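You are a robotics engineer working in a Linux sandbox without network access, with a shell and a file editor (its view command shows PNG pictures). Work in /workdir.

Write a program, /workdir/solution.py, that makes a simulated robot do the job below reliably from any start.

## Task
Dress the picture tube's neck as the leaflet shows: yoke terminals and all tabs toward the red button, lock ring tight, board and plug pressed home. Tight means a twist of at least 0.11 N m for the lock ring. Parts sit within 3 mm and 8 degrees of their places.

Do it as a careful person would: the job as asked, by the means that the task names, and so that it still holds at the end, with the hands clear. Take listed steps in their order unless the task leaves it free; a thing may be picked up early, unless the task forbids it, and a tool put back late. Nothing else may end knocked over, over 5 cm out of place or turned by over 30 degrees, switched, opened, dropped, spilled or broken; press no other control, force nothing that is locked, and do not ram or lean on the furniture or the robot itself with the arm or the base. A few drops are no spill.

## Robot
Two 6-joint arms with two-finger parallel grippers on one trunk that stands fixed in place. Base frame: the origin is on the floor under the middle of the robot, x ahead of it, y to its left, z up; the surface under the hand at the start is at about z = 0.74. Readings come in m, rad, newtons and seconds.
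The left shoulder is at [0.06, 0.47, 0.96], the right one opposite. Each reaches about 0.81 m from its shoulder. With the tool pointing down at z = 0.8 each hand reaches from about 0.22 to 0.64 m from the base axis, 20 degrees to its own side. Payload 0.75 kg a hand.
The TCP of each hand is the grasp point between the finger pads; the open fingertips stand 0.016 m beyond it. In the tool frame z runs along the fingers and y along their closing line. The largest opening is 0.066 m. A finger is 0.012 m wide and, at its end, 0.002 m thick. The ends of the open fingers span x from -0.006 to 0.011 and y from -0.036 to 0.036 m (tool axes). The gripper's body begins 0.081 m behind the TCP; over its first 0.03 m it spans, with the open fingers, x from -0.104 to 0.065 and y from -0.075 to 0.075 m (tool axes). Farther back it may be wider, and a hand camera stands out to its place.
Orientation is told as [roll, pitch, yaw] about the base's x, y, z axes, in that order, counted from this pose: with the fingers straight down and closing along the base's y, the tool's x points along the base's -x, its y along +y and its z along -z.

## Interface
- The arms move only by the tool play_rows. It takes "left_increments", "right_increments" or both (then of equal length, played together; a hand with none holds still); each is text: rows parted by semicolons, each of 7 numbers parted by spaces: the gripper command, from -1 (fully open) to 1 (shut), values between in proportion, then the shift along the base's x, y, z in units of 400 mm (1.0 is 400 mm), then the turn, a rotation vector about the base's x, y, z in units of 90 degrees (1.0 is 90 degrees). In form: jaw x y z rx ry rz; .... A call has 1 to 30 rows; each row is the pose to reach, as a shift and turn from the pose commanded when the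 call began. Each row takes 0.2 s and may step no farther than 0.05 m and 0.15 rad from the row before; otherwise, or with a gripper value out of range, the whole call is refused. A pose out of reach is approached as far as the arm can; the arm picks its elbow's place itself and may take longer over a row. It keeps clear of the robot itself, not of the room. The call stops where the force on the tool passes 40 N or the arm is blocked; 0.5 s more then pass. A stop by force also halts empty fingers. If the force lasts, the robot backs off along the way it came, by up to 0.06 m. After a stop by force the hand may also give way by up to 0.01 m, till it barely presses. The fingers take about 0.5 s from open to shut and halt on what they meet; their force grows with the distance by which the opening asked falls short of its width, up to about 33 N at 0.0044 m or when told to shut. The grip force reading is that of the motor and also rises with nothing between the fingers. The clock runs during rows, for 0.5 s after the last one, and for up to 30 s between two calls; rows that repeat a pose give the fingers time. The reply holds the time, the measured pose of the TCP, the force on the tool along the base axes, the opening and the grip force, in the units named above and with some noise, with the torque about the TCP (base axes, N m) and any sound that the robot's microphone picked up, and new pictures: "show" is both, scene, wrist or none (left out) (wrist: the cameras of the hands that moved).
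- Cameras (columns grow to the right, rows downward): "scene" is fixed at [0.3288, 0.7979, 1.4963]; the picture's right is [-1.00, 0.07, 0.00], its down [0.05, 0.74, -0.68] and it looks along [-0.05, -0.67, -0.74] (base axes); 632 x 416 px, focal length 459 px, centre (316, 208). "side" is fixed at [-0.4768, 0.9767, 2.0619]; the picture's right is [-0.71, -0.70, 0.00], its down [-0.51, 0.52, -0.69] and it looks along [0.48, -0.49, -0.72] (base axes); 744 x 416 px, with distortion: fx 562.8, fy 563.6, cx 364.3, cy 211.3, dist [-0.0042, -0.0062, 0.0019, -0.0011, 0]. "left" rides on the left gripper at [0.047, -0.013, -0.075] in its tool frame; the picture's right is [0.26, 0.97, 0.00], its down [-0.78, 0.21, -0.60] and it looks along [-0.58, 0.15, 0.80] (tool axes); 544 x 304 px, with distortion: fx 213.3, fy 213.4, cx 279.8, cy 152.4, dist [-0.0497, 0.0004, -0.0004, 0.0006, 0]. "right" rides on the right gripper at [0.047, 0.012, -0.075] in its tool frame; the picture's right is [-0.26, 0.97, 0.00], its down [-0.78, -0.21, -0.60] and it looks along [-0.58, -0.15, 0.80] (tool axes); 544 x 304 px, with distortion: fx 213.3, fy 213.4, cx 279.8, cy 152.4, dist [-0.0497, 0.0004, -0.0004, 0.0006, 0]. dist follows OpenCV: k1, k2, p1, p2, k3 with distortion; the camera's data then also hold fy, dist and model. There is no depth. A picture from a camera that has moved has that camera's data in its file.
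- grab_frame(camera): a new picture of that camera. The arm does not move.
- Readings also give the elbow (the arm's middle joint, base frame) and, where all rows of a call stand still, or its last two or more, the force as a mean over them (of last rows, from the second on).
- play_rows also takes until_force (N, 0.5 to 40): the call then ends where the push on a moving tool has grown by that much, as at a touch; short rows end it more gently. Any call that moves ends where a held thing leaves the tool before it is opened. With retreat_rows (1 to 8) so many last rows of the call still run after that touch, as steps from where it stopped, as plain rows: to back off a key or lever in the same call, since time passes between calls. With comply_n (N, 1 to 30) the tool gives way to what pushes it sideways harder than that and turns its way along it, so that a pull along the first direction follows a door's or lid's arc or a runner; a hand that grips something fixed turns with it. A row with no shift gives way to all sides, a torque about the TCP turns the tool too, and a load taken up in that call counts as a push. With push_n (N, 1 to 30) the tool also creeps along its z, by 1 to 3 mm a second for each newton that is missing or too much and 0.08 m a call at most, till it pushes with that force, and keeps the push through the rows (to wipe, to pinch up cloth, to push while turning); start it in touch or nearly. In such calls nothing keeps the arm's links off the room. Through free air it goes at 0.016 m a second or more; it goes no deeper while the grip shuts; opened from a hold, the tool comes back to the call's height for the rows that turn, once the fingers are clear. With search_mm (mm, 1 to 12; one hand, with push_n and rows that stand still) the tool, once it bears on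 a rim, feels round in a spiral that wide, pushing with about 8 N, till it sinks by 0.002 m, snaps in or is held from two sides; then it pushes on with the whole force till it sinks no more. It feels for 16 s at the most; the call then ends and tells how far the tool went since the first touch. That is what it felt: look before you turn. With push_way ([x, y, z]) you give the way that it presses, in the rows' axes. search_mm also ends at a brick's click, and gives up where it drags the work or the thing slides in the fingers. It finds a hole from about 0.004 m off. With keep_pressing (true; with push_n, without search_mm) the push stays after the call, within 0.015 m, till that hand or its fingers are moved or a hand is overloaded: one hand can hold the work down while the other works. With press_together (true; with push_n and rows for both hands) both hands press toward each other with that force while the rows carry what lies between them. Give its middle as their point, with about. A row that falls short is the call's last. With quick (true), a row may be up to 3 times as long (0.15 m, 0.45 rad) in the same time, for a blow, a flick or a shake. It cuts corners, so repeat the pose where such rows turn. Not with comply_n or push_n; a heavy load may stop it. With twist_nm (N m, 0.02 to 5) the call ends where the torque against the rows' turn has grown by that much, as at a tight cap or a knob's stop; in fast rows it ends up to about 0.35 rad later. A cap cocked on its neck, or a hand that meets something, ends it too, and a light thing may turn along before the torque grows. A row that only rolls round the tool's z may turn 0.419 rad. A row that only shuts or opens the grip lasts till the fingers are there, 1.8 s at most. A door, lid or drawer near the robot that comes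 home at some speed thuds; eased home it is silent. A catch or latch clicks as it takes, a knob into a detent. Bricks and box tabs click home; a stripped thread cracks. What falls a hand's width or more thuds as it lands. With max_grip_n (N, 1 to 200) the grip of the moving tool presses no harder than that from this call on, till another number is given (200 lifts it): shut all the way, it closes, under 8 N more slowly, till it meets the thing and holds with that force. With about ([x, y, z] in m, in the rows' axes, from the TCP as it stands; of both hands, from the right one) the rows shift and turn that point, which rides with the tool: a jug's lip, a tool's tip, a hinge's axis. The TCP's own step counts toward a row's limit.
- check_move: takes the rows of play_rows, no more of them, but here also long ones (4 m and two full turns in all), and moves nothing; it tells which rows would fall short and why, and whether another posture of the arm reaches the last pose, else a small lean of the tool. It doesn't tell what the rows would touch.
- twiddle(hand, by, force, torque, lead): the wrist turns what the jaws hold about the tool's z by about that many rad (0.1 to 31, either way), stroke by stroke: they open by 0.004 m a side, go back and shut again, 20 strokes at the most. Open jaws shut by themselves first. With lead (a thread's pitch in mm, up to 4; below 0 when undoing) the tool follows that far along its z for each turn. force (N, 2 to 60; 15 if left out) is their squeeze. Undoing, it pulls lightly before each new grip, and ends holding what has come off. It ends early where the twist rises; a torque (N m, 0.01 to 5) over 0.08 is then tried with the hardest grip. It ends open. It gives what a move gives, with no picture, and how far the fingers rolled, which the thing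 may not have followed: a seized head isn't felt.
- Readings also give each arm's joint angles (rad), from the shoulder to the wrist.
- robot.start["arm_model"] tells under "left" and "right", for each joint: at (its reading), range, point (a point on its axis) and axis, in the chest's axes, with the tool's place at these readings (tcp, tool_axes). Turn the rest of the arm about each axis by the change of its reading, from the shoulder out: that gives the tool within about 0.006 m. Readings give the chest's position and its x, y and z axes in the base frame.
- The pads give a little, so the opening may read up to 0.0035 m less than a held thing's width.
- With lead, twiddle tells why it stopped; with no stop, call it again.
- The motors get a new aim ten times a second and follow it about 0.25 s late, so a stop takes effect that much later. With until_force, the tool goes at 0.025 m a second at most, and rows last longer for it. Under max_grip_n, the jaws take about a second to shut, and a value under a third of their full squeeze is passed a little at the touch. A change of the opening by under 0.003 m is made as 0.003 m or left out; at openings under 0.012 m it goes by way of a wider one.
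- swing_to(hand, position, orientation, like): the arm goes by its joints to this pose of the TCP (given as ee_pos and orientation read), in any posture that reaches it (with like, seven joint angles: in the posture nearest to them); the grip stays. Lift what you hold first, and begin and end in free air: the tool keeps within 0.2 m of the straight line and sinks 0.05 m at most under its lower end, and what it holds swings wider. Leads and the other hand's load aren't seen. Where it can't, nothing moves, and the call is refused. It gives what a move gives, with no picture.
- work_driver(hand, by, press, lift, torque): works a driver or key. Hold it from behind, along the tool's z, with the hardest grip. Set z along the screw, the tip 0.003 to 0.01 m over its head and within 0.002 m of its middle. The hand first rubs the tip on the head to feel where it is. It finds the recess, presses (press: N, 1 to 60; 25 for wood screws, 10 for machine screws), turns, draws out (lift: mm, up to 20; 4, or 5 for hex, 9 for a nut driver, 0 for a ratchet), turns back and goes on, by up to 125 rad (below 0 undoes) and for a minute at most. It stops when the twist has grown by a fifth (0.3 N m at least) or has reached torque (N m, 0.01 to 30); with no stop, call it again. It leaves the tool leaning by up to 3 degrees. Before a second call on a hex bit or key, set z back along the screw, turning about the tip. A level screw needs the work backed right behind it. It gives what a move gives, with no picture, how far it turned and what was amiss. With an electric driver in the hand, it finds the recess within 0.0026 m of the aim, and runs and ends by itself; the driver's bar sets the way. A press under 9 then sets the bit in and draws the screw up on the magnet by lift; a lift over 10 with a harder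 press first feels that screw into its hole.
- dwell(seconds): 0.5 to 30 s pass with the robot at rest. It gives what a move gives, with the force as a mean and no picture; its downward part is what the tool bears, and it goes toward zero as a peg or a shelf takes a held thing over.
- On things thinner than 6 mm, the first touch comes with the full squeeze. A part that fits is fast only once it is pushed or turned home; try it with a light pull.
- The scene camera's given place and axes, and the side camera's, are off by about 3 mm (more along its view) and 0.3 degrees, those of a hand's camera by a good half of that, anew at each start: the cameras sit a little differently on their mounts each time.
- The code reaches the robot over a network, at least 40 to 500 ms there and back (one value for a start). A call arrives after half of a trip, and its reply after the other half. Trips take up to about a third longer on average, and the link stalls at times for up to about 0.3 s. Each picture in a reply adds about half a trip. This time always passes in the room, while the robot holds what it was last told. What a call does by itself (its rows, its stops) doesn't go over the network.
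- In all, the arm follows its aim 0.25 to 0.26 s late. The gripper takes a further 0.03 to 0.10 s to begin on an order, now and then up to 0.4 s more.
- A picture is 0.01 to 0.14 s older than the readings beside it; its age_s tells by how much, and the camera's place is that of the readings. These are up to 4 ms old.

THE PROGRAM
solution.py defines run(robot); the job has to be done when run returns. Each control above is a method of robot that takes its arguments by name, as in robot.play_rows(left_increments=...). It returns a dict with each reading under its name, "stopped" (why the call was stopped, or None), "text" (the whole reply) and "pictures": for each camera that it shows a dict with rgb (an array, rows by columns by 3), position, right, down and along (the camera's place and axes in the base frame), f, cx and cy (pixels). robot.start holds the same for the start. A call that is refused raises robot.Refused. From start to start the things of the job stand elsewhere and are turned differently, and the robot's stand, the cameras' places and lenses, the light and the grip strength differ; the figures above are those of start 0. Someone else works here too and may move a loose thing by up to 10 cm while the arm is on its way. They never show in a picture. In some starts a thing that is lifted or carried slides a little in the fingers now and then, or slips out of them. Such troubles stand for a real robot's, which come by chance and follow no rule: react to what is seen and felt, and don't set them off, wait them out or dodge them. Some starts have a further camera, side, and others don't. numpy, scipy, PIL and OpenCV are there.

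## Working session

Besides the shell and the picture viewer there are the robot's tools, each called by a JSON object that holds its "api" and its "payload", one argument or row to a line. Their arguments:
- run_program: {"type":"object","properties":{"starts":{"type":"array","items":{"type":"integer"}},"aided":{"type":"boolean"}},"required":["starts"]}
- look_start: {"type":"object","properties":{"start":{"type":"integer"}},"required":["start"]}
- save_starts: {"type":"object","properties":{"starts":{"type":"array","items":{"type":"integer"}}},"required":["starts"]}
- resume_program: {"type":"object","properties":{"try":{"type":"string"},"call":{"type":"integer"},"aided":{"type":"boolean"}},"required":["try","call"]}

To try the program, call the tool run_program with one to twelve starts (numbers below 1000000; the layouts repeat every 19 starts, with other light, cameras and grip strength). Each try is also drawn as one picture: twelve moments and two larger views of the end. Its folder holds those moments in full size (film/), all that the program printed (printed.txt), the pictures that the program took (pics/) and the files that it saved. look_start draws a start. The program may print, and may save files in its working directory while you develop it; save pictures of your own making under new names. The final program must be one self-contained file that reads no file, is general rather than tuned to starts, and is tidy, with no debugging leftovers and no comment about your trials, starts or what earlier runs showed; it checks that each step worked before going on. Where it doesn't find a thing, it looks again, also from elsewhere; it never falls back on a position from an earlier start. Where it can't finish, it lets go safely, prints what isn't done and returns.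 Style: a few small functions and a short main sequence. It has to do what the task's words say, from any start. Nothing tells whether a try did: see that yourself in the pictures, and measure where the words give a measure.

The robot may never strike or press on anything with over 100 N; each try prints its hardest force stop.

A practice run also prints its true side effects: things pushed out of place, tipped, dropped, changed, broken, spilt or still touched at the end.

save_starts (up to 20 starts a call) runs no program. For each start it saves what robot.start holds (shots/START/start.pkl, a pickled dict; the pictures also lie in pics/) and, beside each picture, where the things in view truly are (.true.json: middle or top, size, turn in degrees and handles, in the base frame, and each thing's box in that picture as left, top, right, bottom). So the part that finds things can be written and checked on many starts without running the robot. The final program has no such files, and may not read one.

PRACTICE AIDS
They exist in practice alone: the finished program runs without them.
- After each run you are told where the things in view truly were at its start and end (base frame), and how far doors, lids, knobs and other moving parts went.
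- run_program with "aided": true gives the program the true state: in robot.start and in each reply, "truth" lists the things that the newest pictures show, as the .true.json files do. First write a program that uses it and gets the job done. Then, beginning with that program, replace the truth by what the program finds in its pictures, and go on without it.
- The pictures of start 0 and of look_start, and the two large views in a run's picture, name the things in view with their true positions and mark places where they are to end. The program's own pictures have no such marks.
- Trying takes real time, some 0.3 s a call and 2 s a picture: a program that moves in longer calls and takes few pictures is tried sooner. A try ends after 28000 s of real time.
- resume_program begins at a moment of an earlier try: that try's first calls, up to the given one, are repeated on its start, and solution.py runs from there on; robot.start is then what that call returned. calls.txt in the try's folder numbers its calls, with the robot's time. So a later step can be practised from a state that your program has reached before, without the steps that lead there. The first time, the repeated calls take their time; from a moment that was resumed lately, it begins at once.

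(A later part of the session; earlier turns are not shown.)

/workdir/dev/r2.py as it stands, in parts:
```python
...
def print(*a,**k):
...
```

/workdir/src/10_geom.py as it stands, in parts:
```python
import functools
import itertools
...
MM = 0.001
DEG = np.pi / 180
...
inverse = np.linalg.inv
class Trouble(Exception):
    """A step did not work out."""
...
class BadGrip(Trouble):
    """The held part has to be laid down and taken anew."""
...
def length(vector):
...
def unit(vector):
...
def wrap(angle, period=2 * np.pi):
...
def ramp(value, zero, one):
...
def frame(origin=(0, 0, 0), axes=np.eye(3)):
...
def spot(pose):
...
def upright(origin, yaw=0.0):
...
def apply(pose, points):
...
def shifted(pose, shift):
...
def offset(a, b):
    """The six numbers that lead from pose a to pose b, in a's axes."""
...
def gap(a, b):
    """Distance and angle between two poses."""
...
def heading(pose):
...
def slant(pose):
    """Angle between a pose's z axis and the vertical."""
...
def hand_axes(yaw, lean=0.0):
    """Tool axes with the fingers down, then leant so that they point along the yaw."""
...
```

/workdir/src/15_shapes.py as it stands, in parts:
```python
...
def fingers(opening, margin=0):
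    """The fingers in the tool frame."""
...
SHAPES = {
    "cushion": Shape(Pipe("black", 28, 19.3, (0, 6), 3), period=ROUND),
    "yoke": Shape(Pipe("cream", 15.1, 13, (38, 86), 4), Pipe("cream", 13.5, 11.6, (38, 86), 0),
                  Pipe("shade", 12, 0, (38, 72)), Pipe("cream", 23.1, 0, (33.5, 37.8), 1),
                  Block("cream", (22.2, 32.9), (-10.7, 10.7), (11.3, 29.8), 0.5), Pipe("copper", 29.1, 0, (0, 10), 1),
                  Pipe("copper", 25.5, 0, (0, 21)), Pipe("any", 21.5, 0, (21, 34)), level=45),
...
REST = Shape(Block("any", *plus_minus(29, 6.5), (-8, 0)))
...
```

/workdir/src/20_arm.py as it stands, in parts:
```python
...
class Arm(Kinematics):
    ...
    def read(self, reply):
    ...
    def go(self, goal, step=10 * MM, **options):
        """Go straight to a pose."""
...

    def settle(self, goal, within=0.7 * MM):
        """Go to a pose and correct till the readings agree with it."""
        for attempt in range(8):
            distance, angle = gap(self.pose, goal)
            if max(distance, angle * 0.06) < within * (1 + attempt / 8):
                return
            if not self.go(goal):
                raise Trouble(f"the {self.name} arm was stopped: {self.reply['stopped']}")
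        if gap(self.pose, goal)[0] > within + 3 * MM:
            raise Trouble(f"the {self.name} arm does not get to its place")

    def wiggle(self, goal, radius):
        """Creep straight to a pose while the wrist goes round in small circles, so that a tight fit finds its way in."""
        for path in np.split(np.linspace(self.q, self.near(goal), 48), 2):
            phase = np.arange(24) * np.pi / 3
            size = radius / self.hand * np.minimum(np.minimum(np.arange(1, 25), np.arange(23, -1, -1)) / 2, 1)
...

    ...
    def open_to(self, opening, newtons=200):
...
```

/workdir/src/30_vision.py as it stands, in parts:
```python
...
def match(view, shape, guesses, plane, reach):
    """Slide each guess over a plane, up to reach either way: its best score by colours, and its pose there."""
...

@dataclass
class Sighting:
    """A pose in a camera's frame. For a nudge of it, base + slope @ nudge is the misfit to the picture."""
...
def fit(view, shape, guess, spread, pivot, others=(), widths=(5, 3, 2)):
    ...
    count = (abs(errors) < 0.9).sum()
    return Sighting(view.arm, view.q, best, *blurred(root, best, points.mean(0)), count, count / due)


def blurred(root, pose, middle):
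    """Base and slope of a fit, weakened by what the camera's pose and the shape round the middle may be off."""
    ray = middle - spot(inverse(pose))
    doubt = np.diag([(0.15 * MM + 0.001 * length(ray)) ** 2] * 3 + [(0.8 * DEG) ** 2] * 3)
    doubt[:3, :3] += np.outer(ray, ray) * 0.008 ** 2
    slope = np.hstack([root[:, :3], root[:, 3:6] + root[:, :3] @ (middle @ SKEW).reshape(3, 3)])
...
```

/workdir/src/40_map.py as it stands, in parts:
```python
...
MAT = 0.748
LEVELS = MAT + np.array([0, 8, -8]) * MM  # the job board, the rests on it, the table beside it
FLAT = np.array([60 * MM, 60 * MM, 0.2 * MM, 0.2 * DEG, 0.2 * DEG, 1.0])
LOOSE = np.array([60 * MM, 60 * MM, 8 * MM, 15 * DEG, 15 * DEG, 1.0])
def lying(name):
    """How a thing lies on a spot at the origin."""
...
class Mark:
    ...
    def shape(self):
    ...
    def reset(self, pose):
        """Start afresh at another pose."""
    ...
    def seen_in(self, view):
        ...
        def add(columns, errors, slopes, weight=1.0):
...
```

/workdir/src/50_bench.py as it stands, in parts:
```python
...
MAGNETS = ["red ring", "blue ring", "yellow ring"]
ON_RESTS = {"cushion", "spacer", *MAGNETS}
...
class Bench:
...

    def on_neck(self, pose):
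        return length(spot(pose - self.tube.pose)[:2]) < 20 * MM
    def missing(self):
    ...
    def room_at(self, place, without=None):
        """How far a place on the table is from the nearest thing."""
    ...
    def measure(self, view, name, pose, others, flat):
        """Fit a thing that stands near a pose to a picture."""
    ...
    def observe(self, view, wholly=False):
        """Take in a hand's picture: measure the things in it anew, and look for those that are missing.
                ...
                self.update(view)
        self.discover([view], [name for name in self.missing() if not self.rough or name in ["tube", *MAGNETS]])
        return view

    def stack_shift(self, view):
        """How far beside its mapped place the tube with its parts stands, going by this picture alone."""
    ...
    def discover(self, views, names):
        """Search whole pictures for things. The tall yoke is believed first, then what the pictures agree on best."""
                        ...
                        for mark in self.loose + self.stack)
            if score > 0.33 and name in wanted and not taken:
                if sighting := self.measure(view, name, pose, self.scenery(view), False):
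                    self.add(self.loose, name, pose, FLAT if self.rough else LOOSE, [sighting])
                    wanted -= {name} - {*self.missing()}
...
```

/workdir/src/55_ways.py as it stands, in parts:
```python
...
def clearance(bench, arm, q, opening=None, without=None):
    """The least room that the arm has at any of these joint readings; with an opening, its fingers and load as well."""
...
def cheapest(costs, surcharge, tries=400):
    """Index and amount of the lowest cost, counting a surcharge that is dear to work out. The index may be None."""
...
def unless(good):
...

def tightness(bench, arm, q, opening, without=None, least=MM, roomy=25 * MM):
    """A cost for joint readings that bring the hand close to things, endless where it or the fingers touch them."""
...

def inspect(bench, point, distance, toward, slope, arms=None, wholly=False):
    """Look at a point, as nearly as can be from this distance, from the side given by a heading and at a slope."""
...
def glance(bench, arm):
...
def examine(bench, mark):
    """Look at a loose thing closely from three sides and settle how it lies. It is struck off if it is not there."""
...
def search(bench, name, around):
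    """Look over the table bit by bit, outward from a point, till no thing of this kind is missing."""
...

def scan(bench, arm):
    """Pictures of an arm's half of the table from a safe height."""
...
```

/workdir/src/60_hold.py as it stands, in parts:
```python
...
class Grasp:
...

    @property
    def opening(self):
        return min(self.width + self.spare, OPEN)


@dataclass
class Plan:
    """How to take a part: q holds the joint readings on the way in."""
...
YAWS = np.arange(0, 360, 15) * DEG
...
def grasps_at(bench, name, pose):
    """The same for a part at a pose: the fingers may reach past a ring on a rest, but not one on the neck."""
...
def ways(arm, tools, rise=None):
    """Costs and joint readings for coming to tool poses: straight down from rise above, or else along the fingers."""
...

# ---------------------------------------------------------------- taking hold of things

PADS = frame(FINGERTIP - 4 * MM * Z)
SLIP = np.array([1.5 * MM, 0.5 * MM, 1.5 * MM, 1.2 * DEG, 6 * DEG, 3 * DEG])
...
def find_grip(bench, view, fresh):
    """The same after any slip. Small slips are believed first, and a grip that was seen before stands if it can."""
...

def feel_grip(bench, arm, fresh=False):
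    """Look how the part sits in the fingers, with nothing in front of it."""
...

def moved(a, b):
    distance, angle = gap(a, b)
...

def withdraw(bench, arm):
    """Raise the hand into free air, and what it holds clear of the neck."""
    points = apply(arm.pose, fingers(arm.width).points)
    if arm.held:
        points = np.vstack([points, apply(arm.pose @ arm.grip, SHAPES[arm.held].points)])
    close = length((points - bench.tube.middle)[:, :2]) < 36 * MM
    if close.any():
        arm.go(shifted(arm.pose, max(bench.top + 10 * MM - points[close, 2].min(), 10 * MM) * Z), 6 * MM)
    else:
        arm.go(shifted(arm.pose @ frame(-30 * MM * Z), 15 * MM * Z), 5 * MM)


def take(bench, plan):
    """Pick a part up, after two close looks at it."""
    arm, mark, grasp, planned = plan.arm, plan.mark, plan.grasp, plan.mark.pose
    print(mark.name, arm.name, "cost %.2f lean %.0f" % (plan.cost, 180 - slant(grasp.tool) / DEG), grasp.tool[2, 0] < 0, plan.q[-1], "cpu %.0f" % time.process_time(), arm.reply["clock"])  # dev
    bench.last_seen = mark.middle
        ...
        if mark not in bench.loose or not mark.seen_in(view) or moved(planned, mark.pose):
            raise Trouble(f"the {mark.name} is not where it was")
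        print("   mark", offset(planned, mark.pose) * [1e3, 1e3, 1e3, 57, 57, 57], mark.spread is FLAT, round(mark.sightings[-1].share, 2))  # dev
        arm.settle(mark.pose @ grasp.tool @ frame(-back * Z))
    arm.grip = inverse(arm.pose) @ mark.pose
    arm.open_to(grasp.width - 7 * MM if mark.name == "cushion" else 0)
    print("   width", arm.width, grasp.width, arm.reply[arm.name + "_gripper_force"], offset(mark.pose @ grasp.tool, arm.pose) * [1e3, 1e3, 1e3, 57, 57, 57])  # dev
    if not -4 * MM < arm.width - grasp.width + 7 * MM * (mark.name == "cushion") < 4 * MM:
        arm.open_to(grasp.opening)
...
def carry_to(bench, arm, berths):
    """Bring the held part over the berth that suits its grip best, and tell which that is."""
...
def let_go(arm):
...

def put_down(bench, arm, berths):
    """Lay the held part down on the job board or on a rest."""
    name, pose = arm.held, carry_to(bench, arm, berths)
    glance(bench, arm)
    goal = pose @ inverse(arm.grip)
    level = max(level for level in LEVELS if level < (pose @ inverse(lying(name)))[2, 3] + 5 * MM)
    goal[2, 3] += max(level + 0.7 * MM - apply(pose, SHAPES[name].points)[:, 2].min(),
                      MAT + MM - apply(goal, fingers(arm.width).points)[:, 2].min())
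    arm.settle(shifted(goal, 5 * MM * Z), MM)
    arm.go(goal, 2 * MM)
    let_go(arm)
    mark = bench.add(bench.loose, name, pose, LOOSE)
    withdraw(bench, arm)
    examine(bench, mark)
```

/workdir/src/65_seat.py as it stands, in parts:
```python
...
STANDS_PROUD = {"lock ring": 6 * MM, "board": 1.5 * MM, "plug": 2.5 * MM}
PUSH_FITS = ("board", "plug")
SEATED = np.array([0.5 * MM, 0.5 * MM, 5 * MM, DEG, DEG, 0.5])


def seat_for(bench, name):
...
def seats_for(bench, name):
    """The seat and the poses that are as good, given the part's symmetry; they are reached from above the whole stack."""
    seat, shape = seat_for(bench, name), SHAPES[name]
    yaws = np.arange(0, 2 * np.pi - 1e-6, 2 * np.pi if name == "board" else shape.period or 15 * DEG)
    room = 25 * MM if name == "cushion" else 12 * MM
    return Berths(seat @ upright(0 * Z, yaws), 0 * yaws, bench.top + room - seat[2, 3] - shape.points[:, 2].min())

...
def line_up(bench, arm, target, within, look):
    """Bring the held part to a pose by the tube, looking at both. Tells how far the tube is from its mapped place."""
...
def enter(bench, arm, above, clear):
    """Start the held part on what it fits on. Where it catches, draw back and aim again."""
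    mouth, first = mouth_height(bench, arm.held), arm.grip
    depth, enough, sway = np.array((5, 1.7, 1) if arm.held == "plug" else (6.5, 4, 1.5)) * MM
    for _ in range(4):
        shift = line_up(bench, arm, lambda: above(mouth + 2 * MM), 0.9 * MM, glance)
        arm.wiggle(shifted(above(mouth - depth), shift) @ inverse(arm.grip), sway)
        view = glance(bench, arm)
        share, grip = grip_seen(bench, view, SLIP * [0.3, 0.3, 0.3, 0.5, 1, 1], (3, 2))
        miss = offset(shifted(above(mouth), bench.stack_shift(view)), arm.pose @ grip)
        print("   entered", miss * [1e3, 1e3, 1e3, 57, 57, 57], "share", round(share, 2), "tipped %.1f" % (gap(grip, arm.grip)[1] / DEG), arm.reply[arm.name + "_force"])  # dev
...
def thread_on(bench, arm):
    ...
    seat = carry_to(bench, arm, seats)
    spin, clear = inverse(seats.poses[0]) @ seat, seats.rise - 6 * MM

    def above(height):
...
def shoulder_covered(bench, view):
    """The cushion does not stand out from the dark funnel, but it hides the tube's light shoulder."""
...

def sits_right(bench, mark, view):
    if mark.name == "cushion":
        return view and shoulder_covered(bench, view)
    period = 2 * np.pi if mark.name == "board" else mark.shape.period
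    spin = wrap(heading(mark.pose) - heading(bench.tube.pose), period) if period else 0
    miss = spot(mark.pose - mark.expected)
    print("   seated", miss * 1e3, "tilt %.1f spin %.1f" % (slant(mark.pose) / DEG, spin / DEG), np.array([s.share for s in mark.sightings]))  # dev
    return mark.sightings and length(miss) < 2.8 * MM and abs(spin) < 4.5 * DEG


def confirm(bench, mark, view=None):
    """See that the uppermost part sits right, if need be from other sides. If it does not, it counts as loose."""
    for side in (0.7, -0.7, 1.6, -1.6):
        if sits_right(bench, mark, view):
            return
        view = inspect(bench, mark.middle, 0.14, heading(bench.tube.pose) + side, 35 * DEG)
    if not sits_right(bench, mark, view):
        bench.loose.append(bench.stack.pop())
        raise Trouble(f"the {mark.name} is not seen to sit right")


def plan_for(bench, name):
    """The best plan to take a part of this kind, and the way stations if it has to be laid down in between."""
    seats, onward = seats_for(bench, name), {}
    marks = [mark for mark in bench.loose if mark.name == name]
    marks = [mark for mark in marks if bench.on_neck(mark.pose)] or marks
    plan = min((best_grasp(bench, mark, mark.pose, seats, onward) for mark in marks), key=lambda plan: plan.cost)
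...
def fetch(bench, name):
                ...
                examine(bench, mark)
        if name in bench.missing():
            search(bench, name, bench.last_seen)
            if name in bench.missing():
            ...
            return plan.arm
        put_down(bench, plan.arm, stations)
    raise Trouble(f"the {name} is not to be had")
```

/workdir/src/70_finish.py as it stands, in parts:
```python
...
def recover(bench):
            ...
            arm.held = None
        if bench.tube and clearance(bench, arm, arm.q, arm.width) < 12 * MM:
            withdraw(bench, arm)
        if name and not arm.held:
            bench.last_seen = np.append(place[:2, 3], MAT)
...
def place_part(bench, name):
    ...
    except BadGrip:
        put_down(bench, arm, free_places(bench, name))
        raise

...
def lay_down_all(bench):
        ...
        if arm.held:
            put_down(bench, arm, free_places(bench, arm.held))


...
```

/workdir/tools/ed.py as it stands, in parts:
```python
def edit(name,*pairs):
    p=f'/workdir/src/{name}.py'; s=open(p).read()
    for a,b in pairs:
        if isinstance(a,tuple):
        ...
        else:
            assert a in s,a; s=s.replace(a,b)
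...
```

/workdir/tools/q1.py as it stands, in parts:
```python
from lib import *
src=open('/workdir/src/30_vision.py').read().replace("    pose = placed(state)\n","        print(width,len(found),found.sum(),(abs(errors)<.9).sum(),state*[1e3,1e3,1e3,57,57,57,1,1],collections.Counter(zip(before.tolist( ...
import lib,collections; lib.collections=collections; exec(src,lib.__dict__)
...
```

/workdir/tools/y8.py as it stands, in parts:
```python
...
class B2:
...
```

View /workdir/v/b.png

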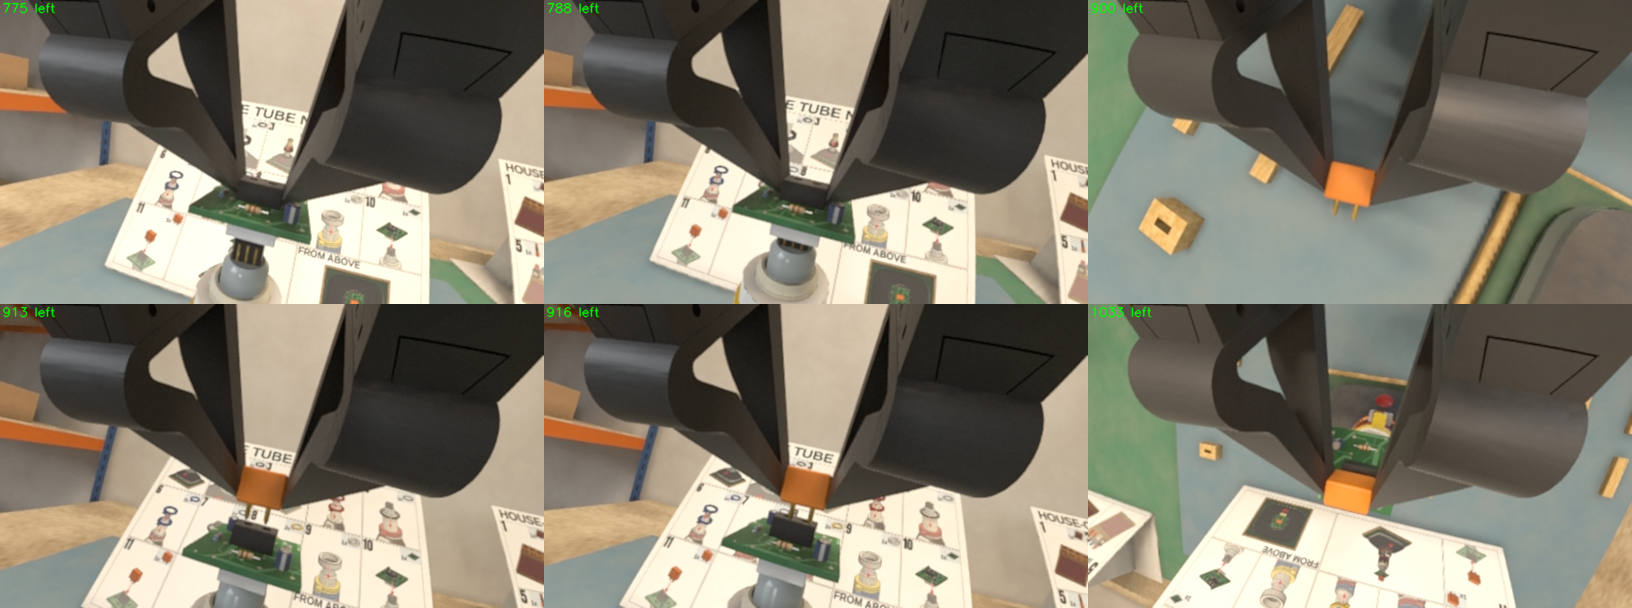

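```bash
cd /workdir && cp -r src old/src_047 && python3 - <<'EOF'
exec(open('tools/ed.py').read())
edit('30_vision',
 ('*blurred(root, best, points.mean(0)), count','*blurred(root, best, points.mean(0), 0.008 if circular.any() else 0.025),\n                    count'),
 ('def blurred(root, pose, middle):\n    """Base and slope of a fit, weakened by what the camera\'s pose and the shape round the middle may be off."""',
  'def blurred(root, pose, middle, scale):\n    """Base and slope of a fit, weakened by what the camera\'s pose and the shape\'s scale round its middle may be off."""'),
 ('np.outer(ray, ray) * 0.008 ** 2','np.outer(ray, ray) * scale ** 2'))
edit('20_arm',
 (('    def settle(self','    def wiggle'),'''    def settle(self, goal, within=0.7 * MM):
        """Go to a pose and correct till the readings agree with it, but do not push against what is in the way."""
        learnt, stalls = (self.lag.copy(), self.friction), 0
        for attempt in range(8):
            before, (distance, angle) = self.pose, gap(self.pose, goal)
            if max(distance, angle * 0.06) < within * (1 + attempt / 8):
                return
            stalls += 2 * (not self.go(goal)) + (distance > 3 * MM and gap(before, self.pose)[0] < 0.25 * distance)
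            if stalls > 1:
                break
        if stalls > 1 or gap(self.pose, goal)[0] > within + 3 * MM:
            self.lag, self.friction = learnt
            raise Trouble(f"the {self.name} arm does not get to its place")

'''))
edit('50_bench',
 ('''        self.discover([view], [name for name in self.missing() if not self.rough or name in ["tube", *MAGNETS]])
''','''        wanted = [name for name in self.missing() if not self.rough or name in ["tube", *MAGNETS]]
        self.discover([view], wanted + [mark.name for mark in self.tall if not mark.seen_in(view) and not self.rough])
'''),
 ('''    def on_neck(self, pose):''','''    @property
    def tall(self):
        """The loose parts that a hand could knock over."""
        return [mark for mark in self.loose if mark.name == "yoke"]

    def on_neck(self, pose):'''),
 ('''                    self.add(self.loose, name, pose, FLAT''','''                    self.loose = [mark for mark in self.loose if mark not in self.tall or name != mark.name]
                    self.add(self.loose, name, pose, FLAT'''))
edit('55_ways',
 (('def tightness(','def inspect('),'''def tightness(bench, arm, q, opening, without, least, roomy):
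    """A cost for joint readings that bring the hand close to things, endless where the fingers have less than least."""
    slack = clearance(bench, arm, q, opening, without) - least
    if slack < 0:
        return np.inf
    room = clearance(bench, arm, q, None, without)
    return 2 * ramp(slack, 1.5 * MM, 0) + 2 * ramp(room, roomy, 3 * MM) ** 2 + unless(room > 3 * MM)


'''),
 ('def scan(bench, arm):','''def mind_tall(bench):
    """Before a hand goes low, see from a safe height that nothing tall has been moved."""
    for mark in bench.tall:
        inspect(bench, mark.middle, 0.22, np.pi, 70 * DEG)
        search(bench, mark.name, mark.middle)


def scan(bench, arm):'''))
edit('60_hold',
 (('@dataclass\nclass Berths:','# ---------------------------------------------------------------- taking hold'),'''def twins(name):
    """The turns about its own axis after which a part is as it was. The board's ends differ."""
    period = 2 * np.pi if name == "board" else SHAPES[name].period or 15 * DEG
    return upright(0 * Z, np.arange(0, 2 * np.pi - 1e-6, period))


@dataclass
class Berths:
    """Poses where a part may be set down from rise above: a row of twins for each place, and a cost for the row."""
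    poses: np.ndarray
    costs: np.ndarray
    rise: float

    def choose(self, bench, arm, grasp, without, known=None):
        """Cost, pose and joint readings of the best berth for a part held in a certain way."""
        def surcharge(index):
            key = (q[index][-1] / 0.01).round().tobytes()
            if key not in known:
                known[key] = tightness(bench, arm, q[index], grasp.width + 8 * MM, without, -1.5 * MM, 14 * MM)
            return known[key]

        tries, known = (60, {}) if known is None else (12, known)
        tools = self.poses @ grasp.tool
        lift = max(-apply(grasp.tool, fingers(grasp.width).points)[:, 2].min(), 0) + 1.5 * MM
        costs, q = ways(arm, shifted(tools, lift * Z), self.rise - lift)
        best, cost = cheapest(costs + self.costs[:, None], surcharge, tries)
        return (cost, None, None) if best is None else (cost, self.poses[best], q[best])


def best_grasp(bench, mark, pose, berths, onward, tries=600):
    """The cheapest plan to take a part lying at a pose and bring it to a berth. onward remembers the second half."""
    def surcharge(index):
        arm, grasp = bench.arms[index[0]], options[index[1]]
        slack = clearance(bench, arm, q[index][-1], grasp.width, mark) - least
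        if slack < 0:
            return np.inf
        if (key := (arm.name, id(grasp))) not in onward:
            onward[key] = berths.choose(bench, arm, grasp, mark, onward.setdefault(arm.name, {}))[0]
        if onward[key] == np.inf:
            return np.inf
        return onward[key] + ramp(slack, 2 * MM, 0) + tightness(bench, arm, q[index], grasp.opening, mark, least - MM / 2, 25 * MM)

    least = -0.15 * MM * bench.setbacks
    options = grasps_at(bench, mark.name, pose)
    tools = pose @ np.array([grasp.tool for grasp in options])
    costs, q = map(np.array, zip(*(ways(arm, tools) for arm in bench.arms)))
    whim = np.random.default_rng(bench.setbacks).random(costs.shape) * min(0.3 * bench.setbacks, 1)
    best, cost = cheapest(costs + whim + [grasp.cost for grasp in options], surcharge, tries)
    return Plan(cost, mark, bench.arms[best[0]], options[best[1]], q[best]) if best else Plan(cost)


def free_places(bench, name, mark=None):
    """Berths where a part could lie out of the way: on an empty rest, or else on the job board."""
    tube = spot(bench.tube.pose)
    parts = [other.middle for other in bench.loose if other is not mark]
    rests = [spot(pose) for shape, pose in bench.fixtures
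             if shape is REST and name in ON_RESTS and all(length(spot(pose) - part) > 60 * MM for part in parts)]
    grid = [tube + (x, y, 0) for x in np.arange(-0.16, 0.1, 0.02) for y in np.arange(-0.32, 0.33, 0.02)]
    places = sorted(rests, key=lambda place: abs(place[1]))[:4]
    count = len(places)
    for place in sorted(grid, key=lambda place: length(place[:2] - (0.36, 0))):
        if len(places) < count + 4 and all(length(place - other) > 55 * MM for other in places[count:]):
            places += [place] * int(bench.room_at(place, mark) > SHAPES[name].radius + 14 * MM)
    yaws = heading(bench.tube.pose) + np.arange(0, 2 * np.pi - 1e-6 if SHAPES[name].period else 1e-6, 30 * DEG)
    poses = np.array([upright(place, yaw) @ lying(name) for place in places for yaw in yaws]).reshape(-1, 1, 4, 4)
    return Berths(poses @ twins(name), 1.0 * (name in ON_RESTS) * (poses[:, 0, 2, 3] < MAT + 5 * MM), 40 * MM)


def way_stations(bench, mark, seats):
    """The free places, each with the cost of taking the part up from there again and going on to its seat."""
    berths, onward = free_places(bench, mark.name, mark), {}
    berths.costs += [best_grasp(bench, mark, pose, seats, onward, 100).cost for pose in berths.poses[:, 0]]
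    return berths


'''),
 (('def feel_grip(','def moved('),'''def steadied(arm, grip):
    """A newly seen grip. The board and the plug show their distance so poorly that a small change in it is not believed."""
    middle = frame(SHAPES[arm.held].level * Z)
    ray = unit(spot(arm.grip @ middle) - spot(arm.eye))
    change = spot((grip - arm.grip) @ middle) @ ray
    return shifted(grip, -change * ray * ramp(abs(change), 4.5 * MM, 3.5 * MM) * (arm.held in PUSH_FITS))


def cushion_held(arm, view):
    """The cushion is held too lightly to show in the opening. If it is not plain to see, feel for it."""
    guess = inverse(arm.eye) @ arm.grip
    scores, poses = match(view, SHAPES["cushion"], guess[None], guess @ frame(6 * MM * Z), 10 * MM)
    print("   cushion", scores, offset(guess, poses[0]) * 1e3)  # dev
    if scores[0] < 0.3:
        arm.open_to(0, 5)
        if arm.width > 3 * MM:
            arm.open_to(CUSHION_GRIP)
    return scores[0] > 0.15


def feel_grip(bench, arm, fresh=False):
    """Look how the part sits in the fingers, with nothing in front of it."""
    view = arm.look()
    share, grip = (1.0 * cushion_held(arm, view), arm.grip) if arm.held == "cushion" else find_grip(bench, view, fresh)
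    if arm.width < 3 * MM:
        raise Trouble(f"the {arm.held} has slipped out of the fingers")
    if share < 0.45:
        raise BadGrip(f"the {arm.held} is not seen in the fingers")
    arm.grip = steadied(arm, grip)
    return bench.observe(view)


'''),
 ('PADS = frame(','CUSHION_GRIP = 47 * MM  # squeezed further, it would no longer go over the neck\nPUSH_FITS = ("board", "plug")\nPADS = frame('),
 (('def withdraw(','def take('),'''def withdraw(bench, arm):
    """Raise the hand into free air, and what it holds clear of the neck."""
    points = apply(arm.pose, fingers(arm.width).points)
    if arm.held:
        points = np.vstack([points, apply(arm.pose @ arm.grip, SHAPES[arm.held].points)])
    close = length((points - bench.tube.middle)[:, :2]) < 36 * MM
    if close.any():
        shifts = [max(bench.top + room * MM - points[close, 2].min(), room * MM) * Z for room in (10, 3)]
    else:
        shifts = [-back * MM * arm.pose[:3, 2] + up * MM * Z for back, up in ((30, 15), (0, 30), (30, 0), (8, 8))]
    for shift in shifts:
        with contextlib.suppress(Trouble):
            return arm.go(shifted(arm.pose, shift), 6 * MM)


'''),
 ('''            raise Trouble(f"the {mark.name} is not where it was")
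''','''            raise Trouble(f"the {mark.name} is not where it was")
        if clearance(bench, arm, plan.q, grasp.opening, mark) < -4 * MM:
            raise Trouble(f"something has come in the way of the {mark.name}")
'''),
 ('''    arm.open_to(grasp.width - 7 * MM if mark.name == "cushion" else 0)''','''    arm.open_to(CUSHION_GRIP if mark.name == "cushion" else 0)'''),
 ('''    if not -4 * MM < arm.width - grasp.width + 7 * MM * (mark.name == "cushion") < 4 * MM:''','''    if mark.name != "cushion" and abs(arm.width - grasp.width) > 4 * MM:'''),
 (('def put_down(',None),'''def put_down(bench, arm, berths):
    """Lay the held part down on the job board or on a rest."""
    name, pose = arm.held, carry_to(bench, arm, berths)
    glance(bench, arm)
    goal = pose @ inverse(arm.grip)
    level = max(level for level in LEVELS if level < (pose @ inverse(lying(name)))[2, 3] + 5 * MM)
    goal[2, 3] += max(level + 0.7 * MM - apply(pose, SHAPES[name].points)[:, 2].min(),
                      MAT + MM - apply(goal, fingers(arm.width).points)[:, 2].min())
    with contextlib.suppress(Trouble):  # a part that sits askew in the fingers touches down early
        arm.settle(shifted(goal, 5 * MM * Z), MM)
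        arm.go(goal, 2 * MM)
    let_go(arm)
    mark = bench.add(bench.loose, name, pose, LOOSE)
    withdraw(bench, arm)
    examine(bench, mark)


def lay_aside(bench, arm):
    """Lay the held part down at a free place: flat if that can be done, else as it hangs under the hand."""
    mind_tall(bench)
    berths = free_places(bench, arm.held)
    try:
        put_down(bench, arm, berths)
    except BadGrip:
        poses = frame(spot(berths.poses[:, :1]), hand_axes(YAWS) @ arm.grip[:3, :3])
        poses[..., 2, 3] += MAT - apply(poses, SHAPES[arm.held].points)[..., 2].min(-1)
        put_down(bench, arm, Berths(poses, -berths.costs, berths.rise))
'''),
 ('''    level = max(level for level in LEVELS if level < (pose @ inverse(lying(name)))[2, 3] + 5 * MM)
    goal[2, 3] += max(level + 0.7 * MM - apply(pose, SHAPES[name].points)[:, 2].min(),
                      MAT + MM - apply(goal, fingers(arm.width).points)[:, 2].min())''',
  '''    goal[2, 3] += max(0.7 * MM, MAT + MM - apply(goal, fingers(arm.width).points)[:, 2].min())'''))
edit('10_geom',('import functools','import contextlib\nimport functools'))
edit('65_seat',
 ('PUSH_FITS = ("board", "plug")\n',''),
 ('DEG, DEG, 0.5])\n','DEG, DEG, 0.5])\nSTACKED = SEATED * [1, 1, 0.1, 1, 1, 1]\n'),
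 (('    yaws = np.arange(0, 2 * np.pi - 1e-6, 2 * np.pi if name == "board"','    room = 25'),''),
 ('Berths(seat @ upright(0 * Z, yaws), 0 * yaws,','Berths(seat @ twins(name)[None], np.zeros(1),'),
 ('inverse(seats.poses[0]) @ seat','inverse(seats.poses[0, 0]) @ seat'),
 ('''"""Start the held part on what it fits on. Where it catches, draw back and aim again."""''',
  '''"""Start the held part on what it fits on. Where it catches, draw back and aim again, at last nearer and farther."""'''),
 ('''    for _ in range(4):
        shift = line_up(bench, arm, lambda: above(mouth + 2 * MM), 0.9 * MM, glance)
''','''    for aside in np.outer([0, 0, 2, -2], unit(np.cross(arm.pose[:3, 1], Z))) * MM:
        shift = aside + line_up(bench, arm, lambda: shifted(above(mouth + 2 * MM), aside), 0.9 * MM, glance)
'''),
 ('''        miss = offset(shifted(above(mouth), bench.stack_shift(view)), arm.pose @ grip)''',
  '''        miss = offset(shifted(above(mouth), bench.stack_shift(view)), arm.pose @ steadied(arm, grip))'''),
 (('def sits_right(','def plan_for('),'''def sits_right(bench, mark, view):
    """Whether the uppermost part is seen at its seat. A sighting beside the seat is not carried over to the next look."""
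    if mark.name == "cushion":
        return view and shoulder_covered(bench, view)
    period = 2 * np.pi if mark.name == "board" else mark.shape.period
    spin = wrap(heading(mark.pose) - heading(bench.tube.pose), period) if period else 0
    miss = spot(mark.pose - mark.expected)
    print("   seated", miss * 1e3, "tilt %.1f spin %.1f" % (slant(mark.pose) / DEG, spin / DEG), np.array([s.share for s in mark.sightings]))  # dev
    if length(miss) > 2.8 * MM:
        mark.reset(mark.expected)
    return mark.sightings and abs(spin) < 4.5 * DEG


def confirm(bench, mark, view=None):
    """See that the uppermost part sits right, if need be from other sides. If it does not, it counts as loose."""
    sides = [(0.7, 35), (-0.7, 55), (1.6, 55), (-1.6, 35), (0, 65)]
    while not sits_right(bench, mark, view):
        if not sides:
            bench.loose.append(bench.stack.pop())
            raise Trouble(f"the {mark.name} is not seen to sit right")
        side, slope = sides.pop(0)
        view = inspect(bench, mark.middle, 0.14, heading(bench.tube.pose) + side, slope * DEG)
    mark.spread = SEATED if mark.name in STANDS_PROUD else STACKED


'''),
 ('''        if name in bench.missing():
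            search(''','''        mind_tall(bench)
        if name in bench.missing():
            search('''),
 ('''        put_down(bench, plan.arm, stations)
''','''        mind_tall(bench)
        put_down(bench, plan.arm, way_stations(bench, plan.mark, seats_for(bench, name)) if bench.tall else stations)
'''))
edit('70_finish',
 ('''        if bench.tube and clearance(bench, arm, arm.q, arm.width) < 12 * MM:
''','''        if bench.stack and (arm.pose[2, 3] < MAT + 0.06 or clearance(bench, arm, arm.q, arm.width) < 12 * MM):
'''),
 ('        put_down(bench, arm, free_places(bench, name))\n','        lay_aside(bench, arm)\n'),
 ('            put_down(bench, arm, free_places(bench, arm.held))\n','            lay_aside(bench, arm)\n'))
EOF
python3 tools/names.py; cat tools/p2.py
```

```text
unused local __init__ z
unused local __init__ x
unused local distance local
unused local match rgb
unused local match rays
unused local genexpr image
unused local expected_edges keep
unused local missing found
unused local scenery camera
unused local examine first
unused local search view
unused local grasps cost
unused local grasps corner
unused local ways back
unused local free_places tube
unused local free_places parts
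unused local free_places yaws
unused local way_stations onward
unused local true_near key
undefined ['self']
"""plans for every layout, from true poses"""
from lib import *
import lib; lib.VERBOSE=False
def ideal(s):
    class Stub: pass
    r=Stub(); r.start=pickle.load(open(f'/workdir/shots/{s}/start.pkl','rb')); b=Bench(r); b.rough=False
    for n,P in true_poses(s): b.add(b.stack if n=='tube' else b.loose,n,P,FLAT)
    t=[x for x in truth(s) if 'plug' in x['name']][0]
    b.add(b.loose,'plug',upright(t['centre'],(t['yaw']-90)*DEG)@frame(0*Z,turn(Y,t['tilt']*DEG))@frame(-4*MM*Z),FLAT)
    b.fixtures+=[(REST,upright(spot(m.pose),np.pi)) for m in b.loose if m.name in ON_RESTS]+[(SHAPES['holder'],frame(spot(b.tube.pose)+(.08,-.275,0)))]
    return b
if __name__=='__main__':
  lib.print=lambda *a:None
  for s in map(int,sys.argv[1:]):
    b=ideal(s); txt=f'start {s}:'
    for name in ORDER:
        t=time.time(); plan,st=plan_for(b,name); marks=[m for m in b.loose if m.name==name]
        if plan.cost>1 or st or name=='plug': txt+=f' | {name} {plan.cost:.1f}'+(f' {plan.arm.name[0]} lean {180-slant(plan.grasp.tool)/DEG:.0f}' if plan.arm else '')+(' FERRY' if st else '')+' %.0fs'%(time.time()-t)
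        b.loose.remove(plan.mark or marks[0]); b.add(b.stack,name,seat_for(b,name),SEATED)
    print(txt,flush=True)
```

```bash
cd /workdir && python3 - <<'EOF'
exec(open('tools/ed.py').read())
edit('65_seat',('way_stations(bench, plan.mark, seats_for(bench, name)) if bench.tall else stations','stations'))
edit('50_bench',(('''            if score > 0.33 and name in wanted and not taken:''','''                    self.add(self.loose, name, pose, FLAT'''),
'''            stale = [mark for mark in self.tall if mark.name == name]
            if score > 0.33 and name in wanted and not taken and all(gap(mark.pose, pose)[0] < 0.13 for mark in stale):
                if sighting := self.measure(view, name, pose, self.scenery(view, *stale), False):
                    self.loose = [mark for mark in self.loose if mark not in stale]
'''))
edit('70_finish',(('''        if bench.stack and (arm.pose''','''        if name and not arm.held:'''),
'''        for height in (0.05, 0.08, 0.1) if bench.stack else ():
            if arm.pose[2, 3] < MAT + height or clearance(bench, arm, arm.q, arm.width) < 12 * MM:
                withdraw(bench, arm)
'''))
EOF
cd tools; (python3 p2.py 0 2 3 5 6 8 9 10 > /tmp/pa.txt &  python3 p2.py 11 12 14 16 17 18 4 1 > /tmp/pb.txt; wait); cat /tmp/pa.txt /tmp/pb.txt
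```

```text
start 0: | red ring 1.0 r lean 8 FERRY 7s | yellow ring 0.0 r lean 8 FERRY 8s | board 1.2 l lean 40 0s | plug 2.7 r lean 68 FERRY 10s
start 2: | blue ring 0.3 r lean 8 FERRY 8s | plug 1.8 r lean 68 1s
start 3: | cushion 1.3 l lean 40 2s | plug 0.0 r lean 53 0s
start 5: | cushion 2.1 l lean 40 5s | plug 0.0 r lean 53 0s
start 6: | plug 0.1 r lean 53 0s
start 8: | cushion inf 5s | plug 0.1 r lean 60 0s
start 9: | cushion inf 4s | plug 0.5 r lean 83 0s
start 10: | cushion 4.3 l lean 32 5s | plug 0.4 r lean 60 0s
start 11: | cushion 1.5 l lean 40 2s | blue ring 0.7 r lean 40 FERRY 9s | plug 0.0 r lean 45 0s
start 12: | blue ring 0.0 l lean 8 FERRY 17s | plug 0.9 r lean 105 0s
start 14: | cushion 1.2 l lean 40 2s | red ring 1.0 r lean 8 FERRY 10s | yellow ring 0.0 r lean 8 FERRY 10s | plug 0.2 r lean 45 FERRY 10s
start 16: | plug 0.1 r lean 60 0s
start 17: | cushion 1.2 l lean 40 2s | red ring 1.0 r lean 8 FERRY 6s | yellow ring 0.0 r lean 8 FERRY 10s | board 1.2 l lean 40 0s | plug 0.1 r lean 53 FERRY 9s
start 18: | cushion 2.3 l lean 40 4s | plug 2.9 r lean 105 21s
start 4: | yellow ring 1.6 l lean 32 1s | plug 0.1 r lean 53 FERRY 8s
start 1: | yellow ring 1.1 r lean 40 1s | yellow ring 1.1 r lean 40 0s | board 1.3 l lean 40 0s | plug 0.8 r lean 83 0s
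```

```bash
cd /workdir/tools; cat > p5.py <<'EOF'
from p2 import *
for s in map(int,sys.argv[1:]):
    b=ideal(s); m=[m for m in b.loose if m.name=='cushion'][0]; seats=seats_for(b,'cushion')
    print(s,'tube',spot(b.tube.pose),[(x.name,spot(x.pose)) for x in b.loose if x.name in('yoke','board','lock ring','plug')])
    for tries in (100,600):
        B=free_places(b,'cushion',m); on={}; t=time.time()
        print(tries,[(spot(p)[:2],round(best_grasp(b,m,p,seats,on,tries).cost,2)) for p in B.poses[:,0]],time.time()-t)
    print('any put down',best_grasp(b,m,m.pose,B,{}).cost,'direct',best_grasp(b,m,m.pose,seats,{},2000).cost)
EOF
python3 p5.py 8 9 10 18 5
```

```text
8 tube [0.38 0.   0.75] [('lock ring', array([ 0.37, -0.16,  0.75])), ('board', array([ 0.46, -0.18,  0.75])), ('yoke', array([0.39, 0.19, 0.75])), ('plug', array([ 0.4 , -0.34,  0.75]))]
100 [(array([0.29, 0.16]), inf), (array([0.45, 0.22]), inf), (array([0.41, 0.26]), inf), (array([0.45, 0.3 ]), inf)] 1.6067426204681396
600 [(array([0.29, 0.16]), inf), (array([0.45, 0.22]), np.float64(0.51)), (array([0.41, 0.26]), np.float64(0.51)), (array([0.45, 0.3 ]), np.float64(0.51))] 4.071342468261719
any put down 0.001511139102320435 direct inf
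9 tube [0.38 0.   0.75] [('lock ring', array([ 0.26, -0.05,  0.75])), ('board', array([ 0.45, -0.21,  0.75])), ('yoke', array([0.37, 0.17, 0.75])), ('plug', array([ 0.33, -0.36,  0.75]))]
100 [(array([0.29, 0.16]), inf), (array([0.45, 0.2 ]), inf), (array([0.37, 0.24]), inf), (array([0.43, 0.26]), inf), (array([0.45, 0.32]), inf)] 2.1559689044952393
600 [(array([0.29, 0.16]), inf), (array([0.45, 0.2 ]), np.float64(0.53)), (array([0.37, 0.24]), np.float64(0.51)), (array([0.43, 0.26]), np.float64(0.51)), (array([0.45, 0.32]), np.float64(0.51))] 3.725285053253174
any put down 0.05266987758056342 direct inf
10 tube [0.38 0.   0.75] [('lock ring', array([ 0.26, -0.03,  0.75])), ('board', array([ 0.46, -0.18,  0.75])), ('yoke', array([0.37, 0.22, 0.75])), ('plug', array([ 0.24, -0.36,  0.75]))]
100 [(array([0.29, 0.16]), inf), (array([0.45, 0.2 ]), inf), (array([0.43, 0.26]), inf), (array([0.45, 0.32]), inf)] 1.409731388092041
600 [(array([0.29, 0.16]), np.float64(4.28)), (array([0.45, 0.2 ]), np.float64(1.46)), (array([0.43, 0.26]), np.float64(0.51)), (array([0.45, 0.32]), np.float64(0.51))] 3.506533145904541
any put down 0.0004938271604938274 direct 4.2830379191912735
18 tube [0.38 0.   0.75] [('lock ring', array([ 0.39, -0.16,  0.75])), ('board', array([ 0.46, -0.18,  0.75])), ('yoke', array([0.4 , 0.2 , 0.75])), ('plug', array([ 0.27, -0.29,  0.76]))]
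100 [(array([0.29, 0.16]), inf), (array([0.45, 0.26]), inf), (array([0.45, 0.32]), inf)] 1.1200165748596191
600 [(array([0.29, 0.16]), np.float64(2.33)), (array([0.45, 0.26]), np.float64(0.51)), (array([0.45, 0.32]), np.float64(0.51))] 2.630906105041504
any put down 0.0004938271604938274 direct 2.3342776002794072
5 tube [0.38 0.   0.75] [('lock ring', array([ 0.26, -0.04,  0.75])), ('board', array([ 0.43, -0.18,  0.75])), ('yoke', array([0.38, 0.23, 0.75])), ('plug', array([ 0.34, -0.38,  0.75]))]
100 [(array([0.29, 0.16]), inf), (array([0.45, 0.2 ]), inf), (array([0.45, 0.26]), inf), (array([0.45, 0.32]), inf)] 1.3717372417449951
600 [(array([0.29, 0.16]), np.float64(2.08)), (array([0.45, 0.2 ]), np.float64(1.46)), (array([0.45, 0.26]), np.float64(0.51)), (array([0.45, 0.32]), np.float64(0.51))] 3.641247034072876
any put down 0.003651604397960025 direct 2.084391498594716
```

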